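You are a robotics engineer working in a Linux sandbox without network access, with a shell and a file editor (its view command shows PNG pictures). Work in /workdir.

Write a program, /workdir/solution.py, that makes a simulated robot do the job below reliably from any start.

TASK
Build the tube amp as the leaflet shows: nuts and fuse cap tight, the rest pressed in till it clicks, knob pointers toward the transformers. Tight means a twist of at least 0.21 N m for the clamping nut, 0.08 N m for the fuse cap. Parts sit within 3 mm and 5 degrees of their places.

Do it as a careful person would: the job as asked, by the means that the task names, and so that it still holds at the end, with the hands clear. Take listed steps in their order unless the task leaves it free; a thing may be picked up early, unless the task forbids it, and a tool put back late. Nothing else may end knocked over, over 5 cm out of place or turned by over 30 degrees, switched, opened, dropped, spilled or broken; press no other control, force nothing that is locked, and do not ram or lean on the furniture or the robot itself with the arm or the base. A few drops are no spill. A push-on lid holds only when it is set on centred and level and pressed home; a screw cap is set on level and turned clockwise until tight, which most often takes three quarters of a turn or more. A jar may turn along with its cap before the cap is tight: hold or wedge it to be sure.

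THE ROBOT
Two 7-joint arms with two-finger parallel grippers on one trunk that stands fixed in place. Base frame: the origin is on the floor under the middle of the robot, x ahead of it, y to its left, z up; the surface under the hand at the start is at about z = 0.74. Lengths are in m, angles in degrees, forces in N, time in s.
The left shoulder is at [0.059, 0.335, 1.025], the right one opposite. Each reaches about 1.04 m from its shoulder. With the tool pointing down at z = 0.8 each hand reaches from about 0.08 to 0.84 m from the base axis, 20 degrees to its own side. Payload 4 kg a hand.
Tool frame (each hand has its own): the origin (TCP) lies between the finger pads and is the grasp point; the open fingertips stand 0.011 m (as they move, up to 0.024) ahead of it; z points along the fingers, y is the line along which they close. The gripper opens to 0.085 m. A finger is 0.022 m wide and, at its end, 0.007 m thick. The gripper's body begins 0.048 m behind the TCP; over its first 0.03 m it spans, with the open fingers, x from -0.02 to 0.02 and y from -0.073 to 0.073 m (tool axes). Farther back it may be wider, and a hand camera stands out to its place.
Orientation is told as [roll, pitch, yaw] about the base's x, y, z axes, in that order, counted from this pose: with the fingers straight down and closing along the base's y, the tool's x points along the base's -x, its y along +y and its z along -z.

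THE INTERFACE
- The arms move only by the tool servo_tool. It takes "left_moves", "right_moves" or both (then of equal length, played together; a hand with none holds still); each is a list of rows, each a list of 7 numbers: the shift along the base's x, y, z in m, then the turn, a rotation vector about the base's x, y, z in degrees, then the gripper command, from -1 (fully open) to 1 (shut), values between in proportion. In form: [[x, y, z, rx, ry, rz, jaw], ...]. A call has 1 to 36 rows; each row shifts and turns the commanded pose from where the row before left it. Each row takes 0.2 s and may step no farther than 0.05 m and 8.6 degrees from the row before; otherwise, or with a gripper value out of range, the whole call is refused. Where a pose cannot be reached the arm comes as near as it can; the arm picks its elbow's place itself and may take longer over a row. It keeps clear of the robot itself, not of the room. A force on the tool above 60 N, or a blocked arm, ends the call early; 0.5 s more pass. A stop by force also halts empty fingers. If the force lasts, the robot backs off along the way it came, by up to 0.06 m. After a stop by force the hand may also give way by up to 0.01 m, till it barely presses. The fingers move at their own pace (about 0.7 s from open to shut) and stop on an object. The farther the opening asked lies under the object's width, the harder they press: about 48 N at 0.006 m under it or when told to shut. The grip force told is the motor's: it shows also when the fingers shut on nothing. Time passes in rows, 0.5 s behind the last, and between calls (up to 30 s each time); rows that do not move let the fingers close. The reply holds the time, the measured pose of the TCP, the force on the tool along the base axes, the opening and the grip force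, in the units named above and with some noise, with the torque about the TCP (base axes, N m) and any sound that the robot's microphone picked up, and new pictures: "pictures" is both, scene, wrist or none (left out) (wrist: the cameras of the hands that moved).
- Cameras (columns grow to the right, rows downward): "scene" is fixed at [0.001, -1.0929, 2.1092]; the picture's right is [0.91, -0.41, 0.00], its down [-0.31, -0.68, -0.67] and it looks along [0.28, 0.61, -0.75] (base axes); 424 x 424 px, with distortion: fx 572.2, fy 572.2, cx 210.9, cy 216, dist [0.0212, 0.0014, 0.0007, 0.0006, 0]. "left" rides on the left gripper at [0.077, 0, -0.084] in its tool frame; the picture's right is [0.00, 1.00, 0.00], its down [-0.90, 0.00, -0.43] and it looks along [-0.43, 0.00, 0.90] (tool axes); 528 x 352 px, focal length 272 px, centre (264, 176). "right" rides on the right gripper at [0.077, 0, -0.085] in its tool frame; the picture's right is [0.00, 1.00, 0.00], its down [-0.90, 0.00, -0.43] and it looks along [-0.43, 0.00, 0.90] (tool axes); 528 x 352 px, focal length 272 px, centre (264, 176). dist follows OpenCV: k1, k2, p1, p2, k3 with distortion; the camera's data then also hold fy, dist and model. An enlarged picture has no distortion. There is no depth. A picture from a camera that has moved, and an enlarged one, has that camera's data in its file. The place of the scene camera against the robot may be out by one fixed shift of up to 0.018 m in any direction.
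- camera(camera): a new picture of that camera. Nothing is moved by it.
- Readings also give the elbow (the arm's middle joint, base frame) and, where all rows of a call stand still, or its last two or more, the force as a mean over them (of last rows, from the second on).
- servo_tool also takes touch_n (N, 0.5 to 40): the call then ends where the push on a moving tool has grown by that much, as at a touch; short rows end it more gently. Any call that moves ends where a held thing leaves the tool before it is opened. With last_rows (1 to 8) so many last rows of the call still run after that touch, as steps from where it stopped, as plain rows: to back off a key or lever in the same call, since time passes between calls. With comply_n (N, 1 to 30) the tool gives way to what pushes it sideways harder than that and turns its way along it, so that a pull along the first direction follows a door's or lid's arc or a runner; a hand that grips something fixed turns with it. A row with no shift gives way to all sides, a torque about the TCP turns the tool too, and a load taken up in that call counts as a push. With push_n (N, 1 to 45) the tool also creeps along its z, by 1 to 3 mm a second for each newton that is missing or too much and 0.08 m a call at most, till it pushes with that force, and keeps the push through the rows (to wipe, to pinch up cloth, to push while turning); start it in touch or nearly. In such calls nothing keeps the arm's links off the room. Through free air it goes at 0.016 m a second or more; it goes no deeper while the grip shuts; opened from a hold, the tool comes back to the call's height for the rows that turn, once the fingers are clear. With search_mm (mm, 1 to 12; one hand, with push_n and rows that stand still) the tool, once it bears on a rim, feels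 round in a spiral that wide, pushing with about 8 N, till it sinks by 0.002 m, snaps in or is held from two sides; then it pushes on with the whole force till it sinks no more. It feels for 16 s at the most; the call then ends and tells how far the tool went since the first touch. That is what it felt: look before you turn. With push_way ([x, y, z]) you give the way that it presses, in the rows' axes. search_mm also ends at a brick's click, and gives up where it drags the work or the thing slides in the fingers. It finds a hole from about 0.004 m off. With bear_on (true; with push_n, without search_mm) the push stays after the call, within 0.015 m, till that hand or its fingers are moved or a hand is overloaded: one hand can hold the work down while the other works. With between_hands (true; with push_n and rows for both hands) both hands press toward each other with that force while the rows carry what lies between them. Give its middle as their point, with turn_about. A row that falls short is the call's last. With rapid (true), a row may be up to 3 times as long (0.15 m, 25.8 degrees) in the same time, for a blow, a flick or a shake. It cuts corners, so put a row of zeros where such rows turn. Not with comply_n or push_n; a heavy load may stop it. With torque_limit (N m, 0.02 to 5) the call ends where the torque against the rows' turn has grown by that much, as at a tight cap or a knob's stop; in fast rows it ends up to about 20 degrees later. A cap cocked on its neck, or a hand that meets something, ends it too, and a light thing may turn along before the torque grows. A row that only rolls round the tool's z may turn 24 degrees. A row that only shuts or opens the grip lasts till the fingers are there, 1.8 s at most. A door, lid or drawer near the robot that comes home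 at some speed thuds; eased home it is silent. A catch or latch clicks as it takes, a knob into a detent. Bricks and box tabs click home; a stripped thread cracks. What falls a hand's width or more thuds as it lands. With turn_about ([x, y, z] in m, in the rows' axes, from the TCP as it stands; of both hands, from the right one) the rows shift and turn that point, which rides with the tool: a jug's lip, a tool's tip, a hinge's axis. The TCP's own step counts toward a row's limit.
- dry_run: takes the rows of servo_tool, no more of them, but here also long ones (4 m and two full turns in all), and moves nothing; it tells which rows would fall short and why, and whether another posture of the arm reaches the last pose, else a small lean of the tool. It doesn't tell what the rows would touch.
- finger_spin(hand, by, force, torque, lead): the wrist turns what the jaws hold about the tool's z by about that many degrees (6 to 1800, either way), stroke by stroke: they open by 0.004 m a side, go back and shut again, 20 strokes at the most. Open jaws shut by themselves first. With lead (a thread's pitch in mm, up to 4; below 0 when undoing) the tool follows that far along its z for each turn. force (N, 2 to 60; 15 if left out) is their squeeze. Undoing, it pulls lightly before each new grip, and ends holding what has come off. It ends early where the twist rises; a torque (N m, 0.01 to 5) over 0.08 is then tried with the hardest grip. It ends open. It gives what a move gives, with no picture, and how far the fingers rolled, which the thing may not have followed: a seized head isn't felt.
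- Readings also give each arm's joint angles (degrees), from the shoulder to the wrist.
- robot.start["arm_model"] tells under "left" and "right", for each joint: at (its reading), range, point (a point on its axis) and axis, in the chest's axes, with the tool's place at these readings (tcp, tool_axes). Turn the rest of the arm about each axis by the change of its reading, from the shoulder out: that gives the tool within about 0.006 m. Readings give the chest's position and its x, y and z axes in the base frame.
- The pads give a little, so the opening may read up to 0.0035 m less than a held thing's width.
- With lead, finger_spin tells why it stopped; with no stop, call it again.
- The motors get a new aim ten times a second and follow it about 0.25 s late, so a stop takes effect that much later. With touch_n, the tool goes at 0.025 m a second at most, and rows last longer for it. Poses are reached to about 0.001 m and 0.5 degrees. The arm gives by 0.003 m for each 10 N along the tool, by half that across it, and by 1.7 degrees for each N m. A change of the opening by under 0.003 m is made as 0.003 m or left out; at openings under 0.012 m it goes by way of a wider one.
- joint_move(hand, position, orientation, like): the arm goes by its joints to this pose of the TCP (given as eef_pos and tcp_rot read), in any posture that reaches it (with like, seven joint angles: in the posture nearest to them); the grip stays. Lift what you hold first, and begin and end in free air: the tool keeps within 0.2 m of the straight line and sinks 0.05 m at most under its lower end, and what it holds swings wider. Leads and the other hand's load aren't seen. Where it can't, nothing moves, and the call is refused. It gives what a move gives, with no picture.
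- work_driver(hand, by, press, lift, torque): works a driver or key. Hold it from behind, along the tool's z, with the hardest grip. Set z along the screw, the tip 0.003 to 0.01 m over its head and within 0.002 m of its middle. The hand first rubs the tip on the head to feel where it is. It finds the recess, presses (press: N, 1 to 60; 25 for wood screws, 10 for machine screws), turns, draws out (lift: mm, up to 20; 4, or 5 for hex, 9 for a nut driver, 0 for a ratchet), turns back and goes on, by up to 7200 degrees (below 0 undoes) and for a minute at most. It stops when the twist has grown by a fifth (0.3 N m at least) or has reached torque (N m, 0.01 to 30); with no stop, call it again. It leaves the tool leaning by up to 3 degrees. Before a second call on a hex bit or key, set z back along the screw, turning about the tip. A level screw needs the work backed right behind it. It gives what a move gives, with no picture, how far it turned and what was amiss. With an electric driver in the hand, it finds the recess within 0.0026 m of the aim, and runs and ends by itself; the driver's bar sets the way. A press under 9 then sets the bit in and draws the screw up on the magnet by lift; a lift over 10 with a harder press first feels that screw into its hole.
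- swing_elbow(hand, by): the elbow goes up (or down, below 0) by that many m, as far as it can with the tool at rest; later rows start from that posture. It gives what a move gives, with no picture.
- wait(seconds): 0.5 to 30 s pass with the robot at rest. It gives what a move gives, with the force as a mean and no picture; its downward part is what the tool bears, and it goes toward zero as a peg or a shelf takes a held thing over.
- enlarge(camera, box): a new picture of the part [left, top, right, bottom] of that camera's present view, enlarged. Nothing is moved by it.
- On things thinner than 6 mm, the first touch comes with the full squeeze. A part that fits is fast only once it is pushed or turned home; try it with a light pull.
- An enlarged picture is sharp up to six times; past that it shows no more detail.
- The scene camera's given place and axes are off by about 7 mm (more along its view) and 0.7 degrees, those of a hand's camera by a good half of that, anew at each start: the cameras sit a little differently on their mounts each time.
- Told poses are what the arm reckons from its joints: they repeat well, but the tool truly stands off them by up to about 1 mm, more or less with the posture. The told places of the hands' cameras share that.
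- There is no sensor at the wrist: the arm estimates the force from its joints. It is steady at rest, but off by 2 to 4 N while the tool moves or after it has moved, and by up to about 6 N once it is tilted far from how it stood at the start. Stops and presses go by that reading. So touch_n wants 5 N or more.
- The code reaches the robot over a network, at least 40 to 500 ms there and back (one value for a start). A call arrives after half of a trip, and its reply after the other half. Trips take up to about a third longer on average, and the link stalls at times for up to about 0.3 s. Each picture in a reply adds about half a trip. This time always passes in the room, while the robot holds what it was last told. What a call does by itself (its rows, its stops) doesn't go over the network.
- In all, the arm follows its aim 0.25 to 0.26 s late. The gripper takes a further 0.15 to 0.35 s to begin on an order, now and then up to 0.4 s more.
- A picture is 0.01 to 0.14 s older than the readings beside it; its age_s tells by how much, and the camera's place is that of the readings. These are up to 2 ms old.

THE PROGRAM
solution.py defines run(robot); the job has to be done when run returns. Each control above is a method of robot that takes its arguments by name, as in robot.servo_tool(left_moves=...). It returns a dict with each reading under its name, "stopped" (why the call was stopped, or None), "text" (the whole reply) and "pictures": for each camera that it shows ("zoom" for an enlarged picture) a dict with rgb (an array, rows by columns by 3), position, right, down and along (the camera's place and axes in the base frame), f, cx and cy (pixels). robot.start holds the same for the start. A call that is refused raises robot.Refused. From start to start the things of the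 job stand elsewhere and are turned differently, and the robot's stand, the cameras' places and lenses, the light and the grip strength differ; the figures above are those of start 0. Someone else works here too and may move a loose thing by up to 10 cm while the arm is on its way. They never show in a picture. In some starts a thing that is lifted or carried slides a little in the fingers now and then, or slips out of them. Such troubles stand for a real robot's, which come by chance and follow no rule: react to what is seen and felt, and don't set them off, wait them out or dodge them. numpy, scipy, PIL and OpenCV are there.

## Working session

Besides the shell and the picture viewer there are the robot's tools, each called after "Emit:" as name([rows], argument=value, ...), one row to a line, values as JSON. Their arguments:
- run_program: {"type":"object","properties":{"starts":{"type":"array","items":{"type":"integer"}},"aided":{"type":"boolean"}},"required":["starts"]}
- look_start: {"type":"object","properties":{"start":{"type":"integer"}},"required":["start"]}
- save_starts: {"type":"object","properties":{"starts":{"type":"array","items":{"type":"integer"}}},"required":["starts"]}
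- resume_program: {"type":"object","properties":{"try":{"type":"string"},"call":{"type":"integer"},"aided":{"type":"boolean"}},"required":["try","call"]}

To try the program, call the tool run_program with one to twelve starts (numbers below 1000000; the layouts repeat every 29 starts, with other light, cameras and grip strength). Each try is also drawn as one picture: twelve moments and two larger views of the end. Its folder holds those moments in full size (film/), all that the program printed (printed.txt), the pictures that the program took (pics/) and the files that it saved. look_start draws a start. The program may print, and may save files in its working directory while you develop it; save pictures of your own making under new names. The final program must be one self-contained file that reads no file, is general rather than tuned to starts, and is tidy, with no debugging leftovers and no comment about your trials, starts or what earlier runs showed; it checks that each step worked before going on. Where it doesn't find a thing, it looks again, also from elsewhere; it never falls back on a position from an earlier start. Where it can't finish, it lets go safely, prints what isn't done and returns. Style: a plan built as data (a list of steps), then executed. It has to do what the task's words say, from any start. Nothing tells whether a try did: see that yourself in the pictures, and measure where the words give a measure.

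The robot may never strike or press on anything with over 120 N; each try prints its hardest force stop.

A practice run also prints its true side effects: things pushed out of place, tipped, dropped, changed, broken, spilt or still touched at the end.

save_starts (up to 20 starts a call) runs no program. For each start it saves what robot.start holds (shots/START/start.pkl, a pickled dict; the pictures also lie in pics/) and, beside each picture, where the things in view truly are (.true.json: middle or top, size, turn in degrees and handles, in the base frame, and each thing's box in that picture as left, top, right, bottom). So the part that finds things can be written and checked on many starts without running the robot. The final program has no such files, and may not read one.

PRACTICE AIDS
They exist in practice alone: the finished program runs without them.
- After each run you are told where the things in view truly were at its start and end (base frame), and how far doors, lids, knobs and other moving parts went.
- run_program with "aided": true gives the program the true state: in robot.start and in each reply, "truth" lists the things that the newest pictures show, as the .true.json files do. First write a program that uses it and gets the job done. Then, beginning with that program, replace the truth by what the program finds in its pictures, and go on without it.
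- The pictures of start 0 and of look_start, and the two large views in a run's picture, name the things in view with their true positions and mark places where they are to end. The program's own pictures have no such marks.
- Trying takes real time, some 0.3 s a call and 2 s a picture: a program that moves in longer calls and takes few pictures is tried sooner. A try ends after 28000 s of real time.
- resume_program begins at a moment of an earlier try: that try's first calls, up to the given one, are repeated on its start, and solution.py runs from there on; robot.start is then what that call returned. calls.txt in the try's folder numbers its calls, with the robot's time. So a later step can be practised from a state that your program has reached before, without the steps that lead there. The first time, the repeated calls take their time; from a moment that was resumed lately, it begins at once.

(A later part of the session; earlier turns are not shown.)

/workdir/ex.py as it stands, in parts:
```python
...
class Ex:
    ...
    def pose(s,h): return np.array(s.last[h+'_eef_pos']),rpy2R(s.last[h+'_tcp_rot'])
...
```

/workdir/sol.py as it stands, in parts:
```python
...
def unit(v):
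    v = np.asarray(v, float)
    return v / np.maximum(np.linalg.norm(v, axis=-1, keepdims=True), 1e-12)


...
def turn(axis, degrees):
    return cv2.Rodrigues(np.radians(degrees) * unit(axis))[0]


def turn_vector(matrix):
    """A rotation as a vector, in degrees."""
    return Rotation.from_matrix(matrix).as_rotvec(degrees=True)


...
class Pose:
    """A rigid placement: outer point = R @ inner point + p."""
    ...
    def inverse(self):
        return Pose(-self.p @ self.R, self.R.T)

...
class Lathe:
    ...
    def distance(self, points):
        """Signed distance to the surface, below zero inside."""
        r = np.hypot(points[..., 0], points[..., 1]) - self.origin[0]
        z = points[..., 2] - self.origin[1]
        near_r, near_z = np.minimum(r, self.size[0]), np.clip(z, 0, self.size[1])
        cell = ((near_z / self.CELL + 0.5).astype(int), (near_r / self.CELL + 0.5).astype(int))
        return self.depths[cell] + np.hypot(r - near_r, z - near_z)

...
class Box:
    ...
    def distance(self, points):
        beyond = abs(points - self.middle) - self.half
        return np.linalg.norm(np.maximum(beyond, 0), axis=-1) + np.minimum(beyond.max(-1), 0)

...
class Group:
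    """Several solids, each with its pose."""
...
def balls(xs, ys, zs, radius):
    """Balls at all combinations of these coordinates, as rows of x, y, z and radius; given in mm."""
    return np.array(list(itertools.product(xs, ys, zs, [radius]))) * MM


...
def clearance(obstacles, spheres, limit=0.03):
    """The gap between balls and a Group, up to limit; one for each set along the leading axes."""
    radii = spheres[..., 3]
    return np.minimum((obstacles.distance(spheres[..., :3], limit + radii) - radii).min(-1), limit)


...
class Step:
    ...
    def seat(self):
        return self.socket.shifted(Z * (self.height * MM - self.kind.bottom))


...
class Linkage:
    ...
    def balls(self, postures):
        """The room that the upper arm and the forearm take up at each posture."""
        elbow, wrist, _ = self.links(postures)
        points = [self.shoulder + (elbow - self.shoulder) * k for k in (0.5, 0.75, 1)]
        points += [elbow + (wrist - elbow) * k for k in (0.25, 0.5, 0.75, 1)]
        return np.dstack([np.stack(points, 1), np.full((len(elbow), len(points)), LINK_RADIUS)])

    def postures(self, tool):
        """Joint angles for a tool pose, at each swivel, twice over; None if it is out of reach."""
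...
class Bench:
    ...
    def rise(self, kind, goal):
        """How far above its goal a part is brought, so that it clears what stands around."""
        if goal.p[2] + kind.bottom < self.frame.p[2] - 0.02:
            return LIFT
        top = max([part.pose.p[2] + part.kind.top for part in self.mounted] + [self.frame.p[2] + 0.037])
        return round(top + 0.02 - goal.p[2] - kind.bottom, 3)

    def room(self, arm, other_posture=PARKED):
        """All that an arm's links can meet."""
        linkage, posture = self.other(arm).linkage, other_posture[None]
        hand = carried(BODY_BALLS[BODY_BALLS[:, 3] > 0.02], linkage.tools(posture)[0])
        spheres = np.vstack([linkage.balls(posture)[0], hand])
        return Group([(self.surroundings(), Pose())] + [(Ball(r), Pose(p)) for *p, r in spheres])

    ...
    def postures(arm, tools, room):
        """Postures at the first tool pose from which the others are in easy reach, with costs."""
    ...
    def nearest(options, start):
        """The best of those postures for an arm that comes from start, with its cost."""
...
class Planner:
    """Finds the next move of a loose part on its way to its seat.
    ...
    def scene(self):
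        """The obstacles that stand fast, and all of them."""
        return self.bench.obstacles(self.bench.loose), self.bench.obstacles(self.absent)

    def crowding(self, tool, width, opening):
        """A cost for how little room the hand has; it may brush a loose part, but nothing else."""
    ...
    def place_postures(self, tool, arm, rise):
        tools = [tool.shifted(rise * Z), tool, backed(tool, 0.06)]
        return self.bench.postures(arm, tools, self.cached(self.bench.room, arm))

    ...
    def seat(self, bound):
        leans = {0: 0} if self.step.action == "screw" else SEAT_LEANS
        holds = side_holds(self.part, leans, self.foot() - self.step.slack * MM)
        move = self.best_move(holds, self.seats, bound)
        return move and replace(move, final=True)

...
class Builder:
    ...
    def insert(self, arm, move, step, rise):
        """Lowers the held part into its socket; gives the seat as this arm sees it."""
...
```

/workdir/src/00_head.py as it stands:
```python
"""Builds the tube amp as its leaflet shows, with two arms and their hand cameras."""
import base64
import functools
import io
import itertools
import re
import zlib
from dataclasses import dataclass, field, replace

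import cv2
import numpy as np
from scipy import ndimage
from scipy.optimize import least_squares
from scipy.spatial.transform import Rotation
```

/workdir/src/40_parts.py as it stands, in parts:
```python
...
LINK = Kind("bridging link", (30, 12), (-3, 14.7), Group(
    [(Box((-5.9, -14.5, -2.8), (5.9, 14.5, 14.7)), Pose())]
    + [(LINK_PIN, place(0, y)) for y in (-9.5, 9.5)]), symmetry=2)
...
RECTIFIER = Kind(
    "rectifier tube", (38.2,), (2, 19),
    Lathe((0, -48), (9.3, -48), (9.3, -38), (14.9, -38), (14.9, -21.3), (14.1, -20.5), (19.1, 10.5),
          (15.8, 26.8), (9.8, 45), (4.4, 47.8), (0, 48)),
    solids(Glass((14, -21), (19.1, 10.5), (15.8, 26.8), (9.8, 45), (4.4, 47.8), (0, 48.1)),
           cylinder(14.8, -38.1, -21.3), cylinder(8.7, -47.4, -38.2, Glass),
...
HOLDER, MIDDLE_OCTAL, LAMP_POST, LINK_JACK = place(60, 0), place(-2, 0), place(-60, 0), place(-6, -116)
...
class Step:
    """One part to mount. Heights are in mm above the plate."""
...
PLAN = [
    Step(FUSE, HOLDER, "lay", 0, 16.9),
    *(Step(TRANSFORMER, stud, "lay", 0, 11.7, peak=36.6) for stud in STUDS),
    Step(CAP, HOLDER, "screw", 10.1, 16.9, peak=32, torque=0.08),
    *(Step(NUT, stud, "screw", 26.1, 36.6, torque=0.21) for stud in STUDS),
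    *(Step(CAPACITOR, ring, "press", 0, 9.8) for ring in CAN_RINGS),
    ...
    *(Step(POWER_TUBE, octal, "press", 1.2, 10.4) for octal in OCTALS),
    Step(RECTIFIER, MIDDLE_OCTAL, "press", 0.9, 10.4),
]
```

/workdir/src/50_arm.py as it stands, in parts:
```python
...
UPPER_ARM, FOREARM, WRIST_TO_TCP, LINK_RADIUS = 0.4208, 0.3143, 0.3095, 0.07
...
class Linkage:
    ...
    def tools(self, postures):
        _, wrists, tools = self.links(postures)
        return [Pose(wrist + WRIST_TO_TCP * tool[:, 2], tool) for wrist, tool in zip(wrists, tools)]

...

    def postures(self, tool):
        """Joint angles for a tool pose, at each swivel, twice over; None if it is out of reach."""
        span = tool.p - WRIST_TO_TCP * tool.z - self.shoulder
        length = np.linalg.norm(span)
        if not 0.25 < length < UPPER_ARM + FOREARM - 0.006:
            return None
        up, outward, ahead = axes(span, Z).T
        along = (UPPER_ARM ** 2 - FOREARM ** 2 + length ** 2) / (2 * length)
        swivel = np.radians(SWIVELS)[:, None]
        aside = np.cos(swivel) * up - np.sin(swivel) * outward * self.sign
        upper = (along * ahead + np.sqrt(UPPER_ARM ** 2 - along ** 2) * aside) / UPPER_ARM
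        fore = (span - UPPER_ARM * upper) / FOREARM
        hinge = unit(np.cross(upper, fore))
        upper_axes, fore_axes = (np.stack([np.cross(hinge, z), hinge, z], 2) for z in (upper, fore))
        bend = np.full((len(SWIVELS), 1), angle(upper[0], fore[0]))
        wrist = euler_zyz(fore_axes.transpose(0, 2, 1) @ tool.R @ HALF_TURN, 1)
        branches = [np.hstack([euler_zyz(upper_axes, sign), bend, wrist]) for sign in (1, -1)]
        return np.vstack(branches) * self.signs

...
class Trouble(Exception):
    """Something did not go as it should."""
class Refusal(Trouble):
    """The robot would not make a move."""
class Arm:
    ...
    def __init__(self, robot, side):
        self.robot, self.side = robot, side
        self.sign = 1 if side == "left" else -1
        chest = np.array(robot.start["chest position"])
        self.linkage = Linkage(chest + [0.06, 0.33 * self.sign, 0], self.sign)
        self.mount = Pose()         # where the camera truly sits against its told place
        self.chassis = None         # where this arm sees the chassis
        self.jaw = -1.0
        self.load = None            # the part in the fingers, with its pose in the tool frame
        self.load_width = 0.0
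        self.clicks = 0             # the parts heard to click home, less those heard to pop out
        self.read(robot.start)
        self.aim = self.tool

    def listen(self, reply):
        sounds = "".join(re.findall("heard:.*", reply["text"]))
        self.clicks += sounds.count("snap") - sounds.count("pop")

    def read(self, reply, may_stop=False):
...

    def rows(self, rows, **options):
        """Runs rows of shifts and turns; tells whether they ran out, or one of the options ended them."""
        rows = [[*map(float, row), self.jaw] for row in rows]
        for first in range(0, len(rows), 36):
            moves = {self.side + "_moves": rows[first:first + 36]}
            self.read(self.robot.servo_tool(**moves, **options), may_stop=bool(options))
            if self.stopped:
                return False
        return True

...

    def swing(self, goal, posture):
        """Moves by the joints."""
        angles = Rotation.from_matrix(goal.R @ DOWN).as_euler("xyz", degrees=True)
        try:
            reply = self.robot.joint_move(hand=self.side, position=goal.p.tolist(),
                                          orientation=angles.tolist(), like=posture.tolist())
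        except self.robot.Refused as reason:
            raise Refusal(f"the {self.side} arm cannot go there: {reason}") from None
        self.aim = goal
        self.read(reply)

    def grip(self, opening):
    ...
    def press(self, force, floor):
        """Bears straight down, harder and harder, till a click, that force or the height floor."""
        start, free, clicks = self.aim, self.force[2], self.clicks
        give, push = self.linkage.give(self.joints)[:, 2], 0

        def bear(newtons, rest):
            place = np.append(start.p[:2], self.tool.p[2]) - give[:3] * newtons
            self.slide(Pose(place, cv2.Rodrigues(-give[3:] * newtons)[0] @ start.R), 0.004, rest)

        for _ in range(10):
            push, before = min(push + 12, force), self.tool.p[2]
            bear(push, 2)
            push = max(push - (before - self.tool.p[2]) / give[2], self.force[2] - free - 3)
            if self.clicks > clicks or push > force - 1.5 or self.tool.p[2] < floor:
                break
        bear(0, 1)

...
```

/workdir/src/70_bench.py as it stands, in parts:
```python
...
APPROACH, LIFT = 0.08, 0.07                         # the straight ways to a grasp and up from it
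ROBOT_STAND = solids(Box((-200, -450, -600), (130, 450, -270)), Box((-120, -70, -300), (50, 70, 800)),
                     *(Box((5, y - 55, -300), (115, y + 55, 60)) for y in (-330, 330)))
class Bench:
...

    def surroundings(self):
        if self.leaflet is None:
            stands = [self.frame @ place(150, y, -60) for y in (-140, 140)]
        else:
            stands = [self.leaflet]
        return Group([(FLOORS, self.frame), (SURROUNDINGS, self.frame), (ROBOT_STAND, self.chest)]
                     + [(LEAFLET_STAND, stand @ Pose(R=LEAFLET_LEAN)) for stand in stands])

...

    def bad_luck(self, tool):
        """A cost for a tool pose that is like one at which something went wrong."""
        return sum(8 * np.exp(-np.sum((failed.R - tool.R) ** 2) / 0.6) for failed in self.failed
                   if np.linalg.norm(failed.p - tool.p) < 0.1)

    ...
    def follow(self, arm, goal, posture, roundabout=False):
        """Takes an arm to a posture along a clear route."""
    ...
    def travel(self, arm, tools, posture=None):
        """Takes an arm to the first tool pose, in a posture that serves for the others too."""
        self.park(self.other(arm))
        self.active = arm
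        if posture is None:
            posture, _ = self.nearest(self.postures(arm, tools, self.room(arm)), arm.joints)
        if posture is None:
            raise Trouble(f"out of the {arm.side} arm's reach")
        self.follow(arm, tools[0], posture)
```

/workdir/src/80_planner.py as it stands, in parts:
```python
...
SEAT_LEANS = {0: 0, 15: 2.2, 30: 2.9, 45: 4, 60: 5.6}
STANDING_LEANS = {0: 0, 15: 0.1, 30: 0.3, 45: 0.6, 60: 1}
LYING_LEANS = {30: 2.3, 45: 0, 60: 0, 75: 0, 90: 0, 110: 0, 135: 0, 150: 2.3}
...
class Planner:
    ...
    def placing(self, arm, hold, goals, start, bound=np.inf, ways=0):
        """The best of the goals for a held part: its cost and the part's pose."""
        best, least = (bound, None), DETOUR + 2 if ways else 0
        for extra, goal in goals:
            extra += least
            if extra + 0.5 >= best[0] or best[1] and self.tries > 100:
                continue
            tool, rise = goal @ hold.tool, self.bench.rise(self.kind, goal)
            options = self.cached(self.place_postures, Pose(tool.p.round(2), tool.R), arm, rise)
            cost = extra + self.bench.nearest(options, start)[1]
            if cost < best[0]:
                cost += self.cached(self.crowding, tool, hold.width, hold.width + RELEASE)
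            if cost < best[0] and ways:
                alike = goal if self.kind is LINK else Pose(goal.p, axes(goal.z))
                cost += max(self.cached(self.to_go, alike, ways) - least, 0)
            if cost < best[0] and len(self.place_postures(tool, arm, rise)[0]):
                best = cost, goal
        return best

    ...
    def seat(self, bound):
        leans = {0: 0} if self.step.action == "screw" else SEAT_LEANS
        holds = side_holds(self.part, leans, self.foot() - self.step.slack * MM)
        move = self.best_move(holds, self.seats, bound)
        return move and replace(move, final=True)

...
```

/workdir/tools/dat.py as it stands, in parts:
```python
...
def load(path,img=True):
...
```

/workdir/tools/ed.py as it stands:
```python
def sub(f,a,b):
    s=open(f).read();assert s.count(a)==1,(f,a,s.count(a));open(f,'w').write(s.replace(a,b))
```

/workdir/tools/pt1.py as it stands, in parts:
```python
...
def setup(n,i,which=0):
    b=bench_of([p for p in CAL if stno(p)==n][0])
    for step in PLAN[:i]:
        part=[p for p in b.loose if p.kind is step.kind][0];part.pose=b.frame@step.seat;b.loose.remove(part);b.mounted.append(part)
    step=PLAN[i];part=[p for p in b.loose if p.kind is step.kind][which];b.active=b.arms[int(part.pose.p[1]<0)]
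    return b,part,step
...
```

```bash
cd /workdir && export OMP_NUM_THREADS=1 OPENBLAS_NUM_THREADS=1; cat > /tmp/d.py <<'E'
import sys;sys.path.insert(0,'/workdir/tools')
from pt1 import *
def who(G,sp):
    d=[(clearance(Group([m]),sp,.1),k) for k,m in enumerate(G.members)];g,k=min(d);m=G.members[k]
    j=(Group([m]).distance(sp[:,:3],.2)-sp[:,3]).argmin()
    return f"{g*1e3:.1f} {type(m[0]).__name__} {G.middles[k]*1e3} ball {j}/{len(sp)} {sp[j,:3]*1e3}"
for n in (14,2):
    b,part,step=setup(n,9,0);P=Planner(b,part,step);fixed,ob=P.scene();seat=b.frame@step.seat;print(seat.p,turn_vector(seat.R))
    for roll in (0,90,180,270):
      for lean in (30,45,60,-30,-45,-60):
        att=turn(Z,roll)@turn(Y,lean)@DOWN;t=seat@Pose(Z*.01,att);w=.03 if roll%180==0 else .012
        c=[float(round(b.nearest(P.place_postures(t,a,b.rise(LINK,seat)),PARKED)[1],1)) for a in b.arms]
        a=b.arms[0];q=a.linkage.postures(t)
        print(roll,lean,c,round(P.crowding(t,w,w+.008),1),q is not None and (q[9].round(),who(b.room(a),a.linkage.balls(q)[9])))
E
python3 /tmp/d.py; tail -n +8 /tmp/pa.txt; tail -n 2 /tmp/pb.txt
```

```text
[ 0.4 -0.2  0.8] [-0.   0.   2.1]
0 30 [inf, 1.5] inf False
0 45 [inf, 3.8] inf False
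0 60 [inf, inf] inf False
0 -30 [1.3, inf] inf (array([67., 52., -0., 76., 39., 48., 85.]), '42.4 Box [ -35.     0.  1274.7] ball 1/7 [ 158.   101.4 1219. ]')
0 -45 [2.3, inf] inf (array([73., 55.,  0., 82., 62., 50., 60.]), '16.6 Box [ -35.     0.  1274.7] ball 1/7 [ 135.4   84.4 1207.9]')
0 -60 [inf, inf] inf (array([78., 60., -0., 84., 79., 60., 42.]), '-2.5 Box [ -35.     0.  1274.7] ball 1/7 [ 117.5   61.9 1180.9]')
90 30 [1.0, 1.5] inf (array([ 45.,  47.,   0.,  88., -44.,  30.,  79.]), '43.0 Box [ 60.  330.  904.7] ball 0/7 [ 169.2  222.1 1168.6]')
90 45 [1.5, 1.9] inf (array([ 39.,  48.,  -0.,  99., -91.,  32., 129.]), '43.2 Box [ 60.  330.  904.7] ball 0/7 [ 181.   230.3 1165. ]')
90 60 [2.2, 1.9] inf (array([  35.,   54.,    0.,  105., -114.,   49.,  158.]), '44.1 Box [ 60.  330.  904.7] ball 0/7 [ 199.9  232.6 1148. ]')
90 -30 [inf, 0.8] inf False
90 -45 [inf, 0.8] inf False
90 -60 [inf, 1.0] inf False
180 30 [1.3, inf] inf (array([ 67.,  52.,  -0.,  76.,  39.,  48., -95.]), '42.4 Box [ -35.     0.  1274.7] ball 1/7 [ 158.   101.4 1219. ]')
180 45 [2.6, inf] inf (array([  73.,   55.,    0.,   82.,   62.,   50., -120.]), '16.6 Box [ -35.     0.  1274.7] ball 1/7 [ 135.4   84.4 1207.9]')
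180 60 [inf, inf] inf (array([  78.,   60.,    0.,   84.,   79.,   60., -138.]), '-2.5 Box [ -35.     0.  1274.7] ball 1/7 [ 117.5   61.9 1180.9]')
180 -30 [inf, 0.7] inf False
180 -45 [inf, 3.2] inf False
180 -60 [inf, inf] inf False
270 30 [inf, 1.2] inf False
270 45 [inf, 1.4] inf False
270 60 [inf, 2.0] inf False
270 -30 [1.5, 0.8] inf (array([  45.,   47.,    0.,   88.,  -44.,   30., -101.]), '43.0 Box [ 60.  330.  904.7] ball 0/7 [ 169.2  222.1 1168.6]')
270 -45 [1.3, 1.2] inf (array([ 39.,  48.,  -0.,  99., -91.,  32., -51.]), '43.2 Box [ 60.  330.  904.7] ball 0/7 [ 181.   230.3 1165. ]')
270 -60 [1.4, 1.4] inf (array([  35.,   54.,    0.,  105., -114.,   49.,  -22.]), '44.1 Box [ 60.  330.  904.7] ball 0/7 [ 199.9  232.6 1148. ]')
[ 0.5 -0.2  0.8] [ 0.1 -0.1  4.8]
0 30 [inf, 2.7] inf False
0 45 [inf, inf] inf False
0 60 [inf, inf] inf False
0 -30 [1.3, 1.6] inf (array([58., 54.,  0., 71., 37., 47., 93.]), '45.5 Box [ 60.  330.  904.7] ball 0/7 [ 149.3  184.7 1147.9]')
0 -45 [1.3, inf] inf (array([64., 56.,  0., 78., 63., 48., 65.]), '49.0 Box [ 60.  330.  904.7] ball 0/7 [ 135.8  173.5 1143.2]')
0 -60 [1.5, inf] inf (array([69., 61., -0., 82., 83., 57., 44.]), '39.4 Box [ -35.     0.  1274.7] ball 1/7 [ 159.4   72.7 1178.1]')
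90 30 [0.8, 1.5] inf (array([ 37.,  51.,   0.,  78., -39.,  36.,  77.]), '43.3 Box [ 60.  330.  904.7] ball 0/7 [ 190.1  231.7 1157.7]')
90 45 [1.1, 1.8] inf (array([ 32.,  52.,   0.,  89., -78.,  35., 119.]), '45.1 Box [ 60.  330.  904.7] ball 0/7 [ 200.   242.9 1155.5]')
90 60 [1.5, 1.9] inf (array([  27.,   57.,   -0.,   95., -103.,   49.,  148.]), '48.3 Box [ 60.  330.  904.7] ball 0/7 [ 216.1  249.2 1140.3]')
90 -30 [inf, 0.8] inf False
90 -45 [inf, 0.8] inf False
90 -60 [inf, 0.9] inf False
180 30 [1.2, 1.6] inf (array([ 58.,  54.,   0.,  71.,  37.,  47., -87.]), '45.5 Box [ 60.  330.  904.7] ball 0/7 [ 149.3  184.7 1147.9]')
180 45 [1.5, inf] inf (array([  64.,   56.,    0.,   78.,   63.,   48., -115.]), '49.0 Box [ 60.  330.  904.7] ball 0/7 [ 135.8  173.5 1143.2]')
180 60 [1.8, inf] inf (array([  69.,   61.,   -0.,   82.,   83.,   57., -136.]), '39.4 Box [ -35.     0.  1274.7] ball 1/7 [ 159.4   72.7 1178.1]')
180 -30 [inf, 2.0] inf False
180 -45 [inf, inf] inf False
180 -60 [inf, inf] inf False
270 30 [inf, 1.1] inf False
270 45 [inf, 1.3] inf False
270 60 [inf, 1.4] inf False
270 -30 [1.3, 0.9] inf (array([  37.,   51.,    0.,   78.,  -39.,   36., -103.]), '43.3 Box [ 60.  330.  904.7] ball 0/7 [ 190.1  231.7 1157.7]')
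270 -45 [1.1, 1.3] inf (array([ 32.,  52.,   0.,  89., -78.,  35., -61.]), '45.1 Box [ 60.  330.  904.7] ball 0/7 [ 200.   242.9 1155.5]')
270 -60 [1.2, 1.6] inf (array([  27.,   57.,   -0.,   95., -103.,   49.,  -32.]), '48.3 Box [ 60.  330.  904.7] ball 0/7 [ 216.1  249.2 1140.3]')
7 57s nut:l45S11 l0F1 capac:rEL18 r45F7 [8s] link:r45F15 shiel:l90L15 l60F8 [25s] shiel:r90L21 r30F7 power:l110L17 r45F8 [11s] 
8 9s nut:l45S13 l0F2 knob:r60F13 power:r60F15 
24 28s link:r90L26 l45F14 [16s] shiel:r90L16 r45F7 
25 7s small:l60F14 
```

```bash
cd /workdir && python3 - <<'E'
import sys;sys.path.insert(0,'tools')
from ed import sub
f='src/80_planner.py'
sub(f,"Pose(tool.p.round(2), tool.R), arm, rise)","arm.linkage.rounded(tool), arm, rise)")
sub(f,'''        leans = {0: 0} if self.step.action == "screw" else SEAT_LEANS
''','''        leans = {0: 0} if self.step.action == "screw" else LINK_LEANS if self.kind is LINK else SEAT_LEANS
''')
sub(f,'''STANDING_LEANS = {0''','''LINK_LEANS = {**SEAT_LEANS, 35: 3.2, 40: 3.6, 52: 4.7}
STANDING_LEANS = {0''')
f='src/50_arm.py'
sub(f,'''    def postures(self, tool):
''','''    def rounded(self, tool):
        """A tool pose to the centimetre, rather toward the middle of the reach."""
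        span = tool.p - WRIST_TO_TCP * tool.z - self.shoulder
        return Pose((tool.p - 0.035 * (span - 0.5 * unit(span))).round(2), tool.R)

    def postures(self, tool):
''')
sub(f,'''        self.clicks = 0             # the parts heard to click home, less those heard to pop out
''','''        self.sounds = []            # a snap as a part clicks home, a pop as it comes out
''')
sub(f,'''        sounds = "".join(re.findall("heard:.*", reply["text"]))
        self.clicks += sounds.count("snap") - sounds.count("pop")
''','''        self.sounds += re.findall("snap|pop", "".join(re.findall("heard:.*", reply["text"])))
''')
sub(f,'''        start, free, clicks = self.aim, self.force[2], self.clicks
''','''        start, free, heard = self.aim, self.force[2], len(self.sounds)
''')
sub(f,'''if self.clicks > clicks or push''','''if "snap" in self.sounds[heard:] or push''')
sub(f,'''    def swing(self, goal, posture):
        """Moves by the joints."""
''','''    def swing(self, goal, posture, splits=2):
        """Moves by the joints; a move that is refused is tried in halves."""
''')
sub(f,'''            raise Refusal(f"the {self.side} arm cannot go there: {reason}") from None
        self.aim = goal
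        self.read(reply)
''','''            if not splits:
                raise Refusal(f"the {self.side} arm cannot go there: {reason}") from None
            halfway = (self.joints + posture) / 2
            self.swing(self.linkage.tools(halfway[None])[0], halfway, splits - 1)
            self.swing(goal, posture, splits - 1)
        else:
            self.aim = goal
            self.read(reply)
''')
sub(f,'''    def rows(self, rows, **options):''','''    def carrying(self, pose):
        """The tool pose at which the load has that pose."""
        return pose @ self.load.pose.inverse()

    def rows(self, rows, **options):''')
sub('src/40_parts.py','''    Step(RECTIFIER, MIDDLE_OCTAL, "press", 0.9, 10.4),
]''','''    Step(RECTIFIER, MIDDLE_OCTAL, "press", 0.9, 10.4),
]
NEEDED = [step.kind for step in PLAN]
PRESSED = [step.kind for step in PLAN if step.action == "press"]''')
f='src/70_bench.py'
sub(f,"Box((-120, -70, -300), (50, 70, 800))","Box((-120, -60, -300), (40, 60, 800))")
sub(f,'''    def surroundings(self):''','''    def heard(self, sound):
        return sum(arm.sounds.count(sound) for arm in self.arms)

    def missing(self, kind):
        """How many more parts of a kind the plan needs than are known."""
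        return NEEDED.count(kind) - sum(part.kind is kind for part in self.loose + self.mounted)

    def surroundings(self):''')
sub(f,'''    def bad_luck(self, tool):''','''    @contextlib.contextmanager
    def trying(self, *tools):
        """Remembers these tool poses if something goes wrong."""
        try:
            yield
        except Trouble:
            self.failed += tools
            raise

    def bad_luck(self, tool):''')
sub(f,"tool.p) < 0.1)","tool.p) < 0.025)")
sub(f,'''        if posture is None:
            raise Trouble(f"out of the {arm.side} arm's reach")
        self.follow(arm, tools[0], posture)''','''        with self.trying(*tools[:2]):
            if posture is None:
                raise Trouble(f"out of the {arm.side} arm's reach")
            self.follow(arm, tools[0], posture)''')
sub('src/00_head.py','import base64\n','import base64\nimport contextlib\n')
E
awk '/=== step 14/,/=== step 15/' runs/015_start4/log.txt | cut -c1-200 | sed "s/'stops so far[^']*'//" | tail -42
```

```text
#873 t1863 servo r n24 [  0.1   0.4 -60. ] j1.00 {'touch_n': 8} -> [387.6  99.3 839.4] w26.8 F [-1. -2.  0.]  [, 'stopped in row 23 (right hand): the force on the
  touch [-0.1  0.4  1.3] [ 0.5 -0.6 -0.8] False
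#874 t1864 servo r n3 [0. 0. 0.] j1.00  -> [387.6  99.3 839.6] w26.8 F [ 0. -2.  1.]  []
  press [0. 0. 0.] 5.5 [ 0.   0.  -0.2] [ 0.1 -0.1 -0. ] False
#875 t1866 servo r n6 [ 0.  0. -6.] j1.00  -> [387.6  99.5 839.3] w26.8 F [-2. -5. 11.]  []
  press [-2.7 -3.2 10.4] 5.2 [ 0.  -0.2 -5.9] [ 0.3 -0.4 -0. ] False
#876 t1868 servo r n6 [-0.5 -0.6 -6. ] j1.00  -> [387.4  99.4 839.1] w26.8 F [-3. -7. 21.]  []
  press [-3.4 -5.2 20.2] 5.0 [ -0.3  -0.7 -11.7] [ 0.4 -0.8 -0.1] False
#877 t1869 servo r n4 [-0.7 -1.  -2.7] j1.00  -> [387.3  99.3 839. ] w26.8 F [-2. -6. 25.]  []
  press [-2.7 -4.3 24.4] 4.9 [ -0.9  -1.7 -14.3] [ 0.8 -1.1 -0.1] False
#878 t1871 servo r n5 [ 0.9  1.7 14.3] j1.00  -> [387.6  99.6 839.5] w26.8 F [-2. -2.  3.]  []
#879 t1872 servo r n1 [0. 0. 0.] j0.16  -> [387.4  99.5 839. ] w35.6 F [-1. -2. -0.]  []
#880 t1873 wait r  {'seconds': 0.5} -> [387.5  99.6 839.1] w35.6 F [-1. -2. -0.]  []
#881 t1875 servo r n7 [-28.5 -14.7  50.7] j0.16  -> [358.6  84.9 889. ] w35.6 F [ 0. -2. -0.]  []
#882 t1876 servo r n1 [0. 0. 0.] j1.00  -> [358.4  84.8 889. ] w0.0 F [ 0. -2. -0.]  []
#883 t1878 joint r   -> [392.5  81.6 977.2] w0.0 F [-1. -1. -0.] q [ 45  22 -25 104  50  45 100]  []
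#884 t1881 joint r   -> [398.1 104.5 924.3] w0.0 F [ 0. -1.  0.] q [ 43  40 -17  74  12  68 119]  []
#885 t1883 servo r n5 [  0.   0. -25.] j1.00  -> [397.8 104.3 898.8] w0.0 F [-0. -2.  2.]  []
#886 t1885 servo r n9 [  0.1  -0.2 -18. ] j1.00 {'touch_n': 7} -> [398.5 104.6 884.5] w0.0 F [-1. -2.  6.]  []
  top [0.6 0.5 0.4] [-1.4 -1.5  5.8]
#887 t1886 servo r n3 [0.4 0.6 3.4] j1.00  -> [398.5 104.6 884.7] w0.0 F [-1. -1.  2.]  []
  press [0. 0. 0.] 4.6 [ 0.   0.  -0.2] [-0.2  0.   0. ] False
#888 t1888 servo r n6 [ 0.  0. -6.] j1.00  -> [398.9 105.5 884.4] w0.0 F [-2. -3. 11.]  []
  press [-1.3 -1.7  9. ] 4.3 [-0.4 -0.9 -5.9] [ 0.  -0.1  0. ] False
#889 t1890 servo r n6 [-0.3 -0.3 -6. ] j1.00  -> [398.8 105.5 884.1] w0.0 F [-3. -4. 20.]  []
  press [-1.8 -3.4 17.8] 4.0 [ -0.6  -1.2 -11.6] [ 0.1 -0.2  0. ] False
#890 t1892 servo r n6 [-0.4 -0.7 -6. ] j1.00  -> [398.9 107.3 883.6] w0.0 F [-3. -3. 26.]  ['heard: pop', ]
  press [-2.  -1.9 23.8] 3.5 [ -1.   -3.7 -17.1] [ 0.5 -0.4  0.1] False
#891 t1894 servo r n6 [-0.4 -0.4 -6. ] j1.00  -> [398.2 104.8 882.9] w0.0 F [-6. -9. 36.]  ['heard: snap, snap', ]
  press [-4.9 -7.8 34.1] 2.8 [ -0.7  -1.6 -22.4] [ 0.3 -0.4  0.1] False
#892 t1896 servo r n6 [-1.  -1.6 -6. ] j1.00  -> [398.1 104.7 882.8] w0.0 F [-6. -9. 44.]  []
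  press [-5.2 -8.2 41.8] 2.7 [ -1.6  -3.1 -28.3] [ 0.5 -0.6  0.1] False
#893 t1897 servo r n5 [-1.  -1.6 -3.4] j1.00  -> [398.  104.6 882.8] w0.0 F [-5. -8. 49.]  []
  press [-3.8 -7.  47.2] 2.7 [ -2.5  -4.6 -31.7] [ 0.9 -0.8  0.1] False
#894 t1900 servo r n9 [ 2.5  4.6 31.7] j1.00  -> [398.2 104.6 883.2] w0.0 F [ 0. -1.  2.]  []
#895 t1901 servo r n3 [-0.1 -0.5 41.3] j1.00  -> [398.1 104.9 923.6] w0.0 F [ 0. -2. -1.]  []
#896 t1902 joint r   -> [407.1 104.  976.2] w0.0 F [-0. -1. -2.] q [ 42  38 -18  67  11  77 121]  []
#897 t1903 wait r  {'seconds': 0.5} -> [407.2 103.9 975.4] w0.0 F [-0. -1. -2.]  []
#899 t1908 joint r   -> [381.5 132.7 971.2] w0.0 F [ 0. -2. -1.] q [63 46 -1 54 15 90 55]  []
#900 t1909 wait r  {'seconds': 0.5} -> [381.3 132.9 971.7] w0.0 F [ 0. -2. -1.]  []
  seen [-0.1 -0.  -0.2] 0.0 0.0 0.52 False
=== step 15 tube shield call 901 t 1909 cpu 31 pic183
```

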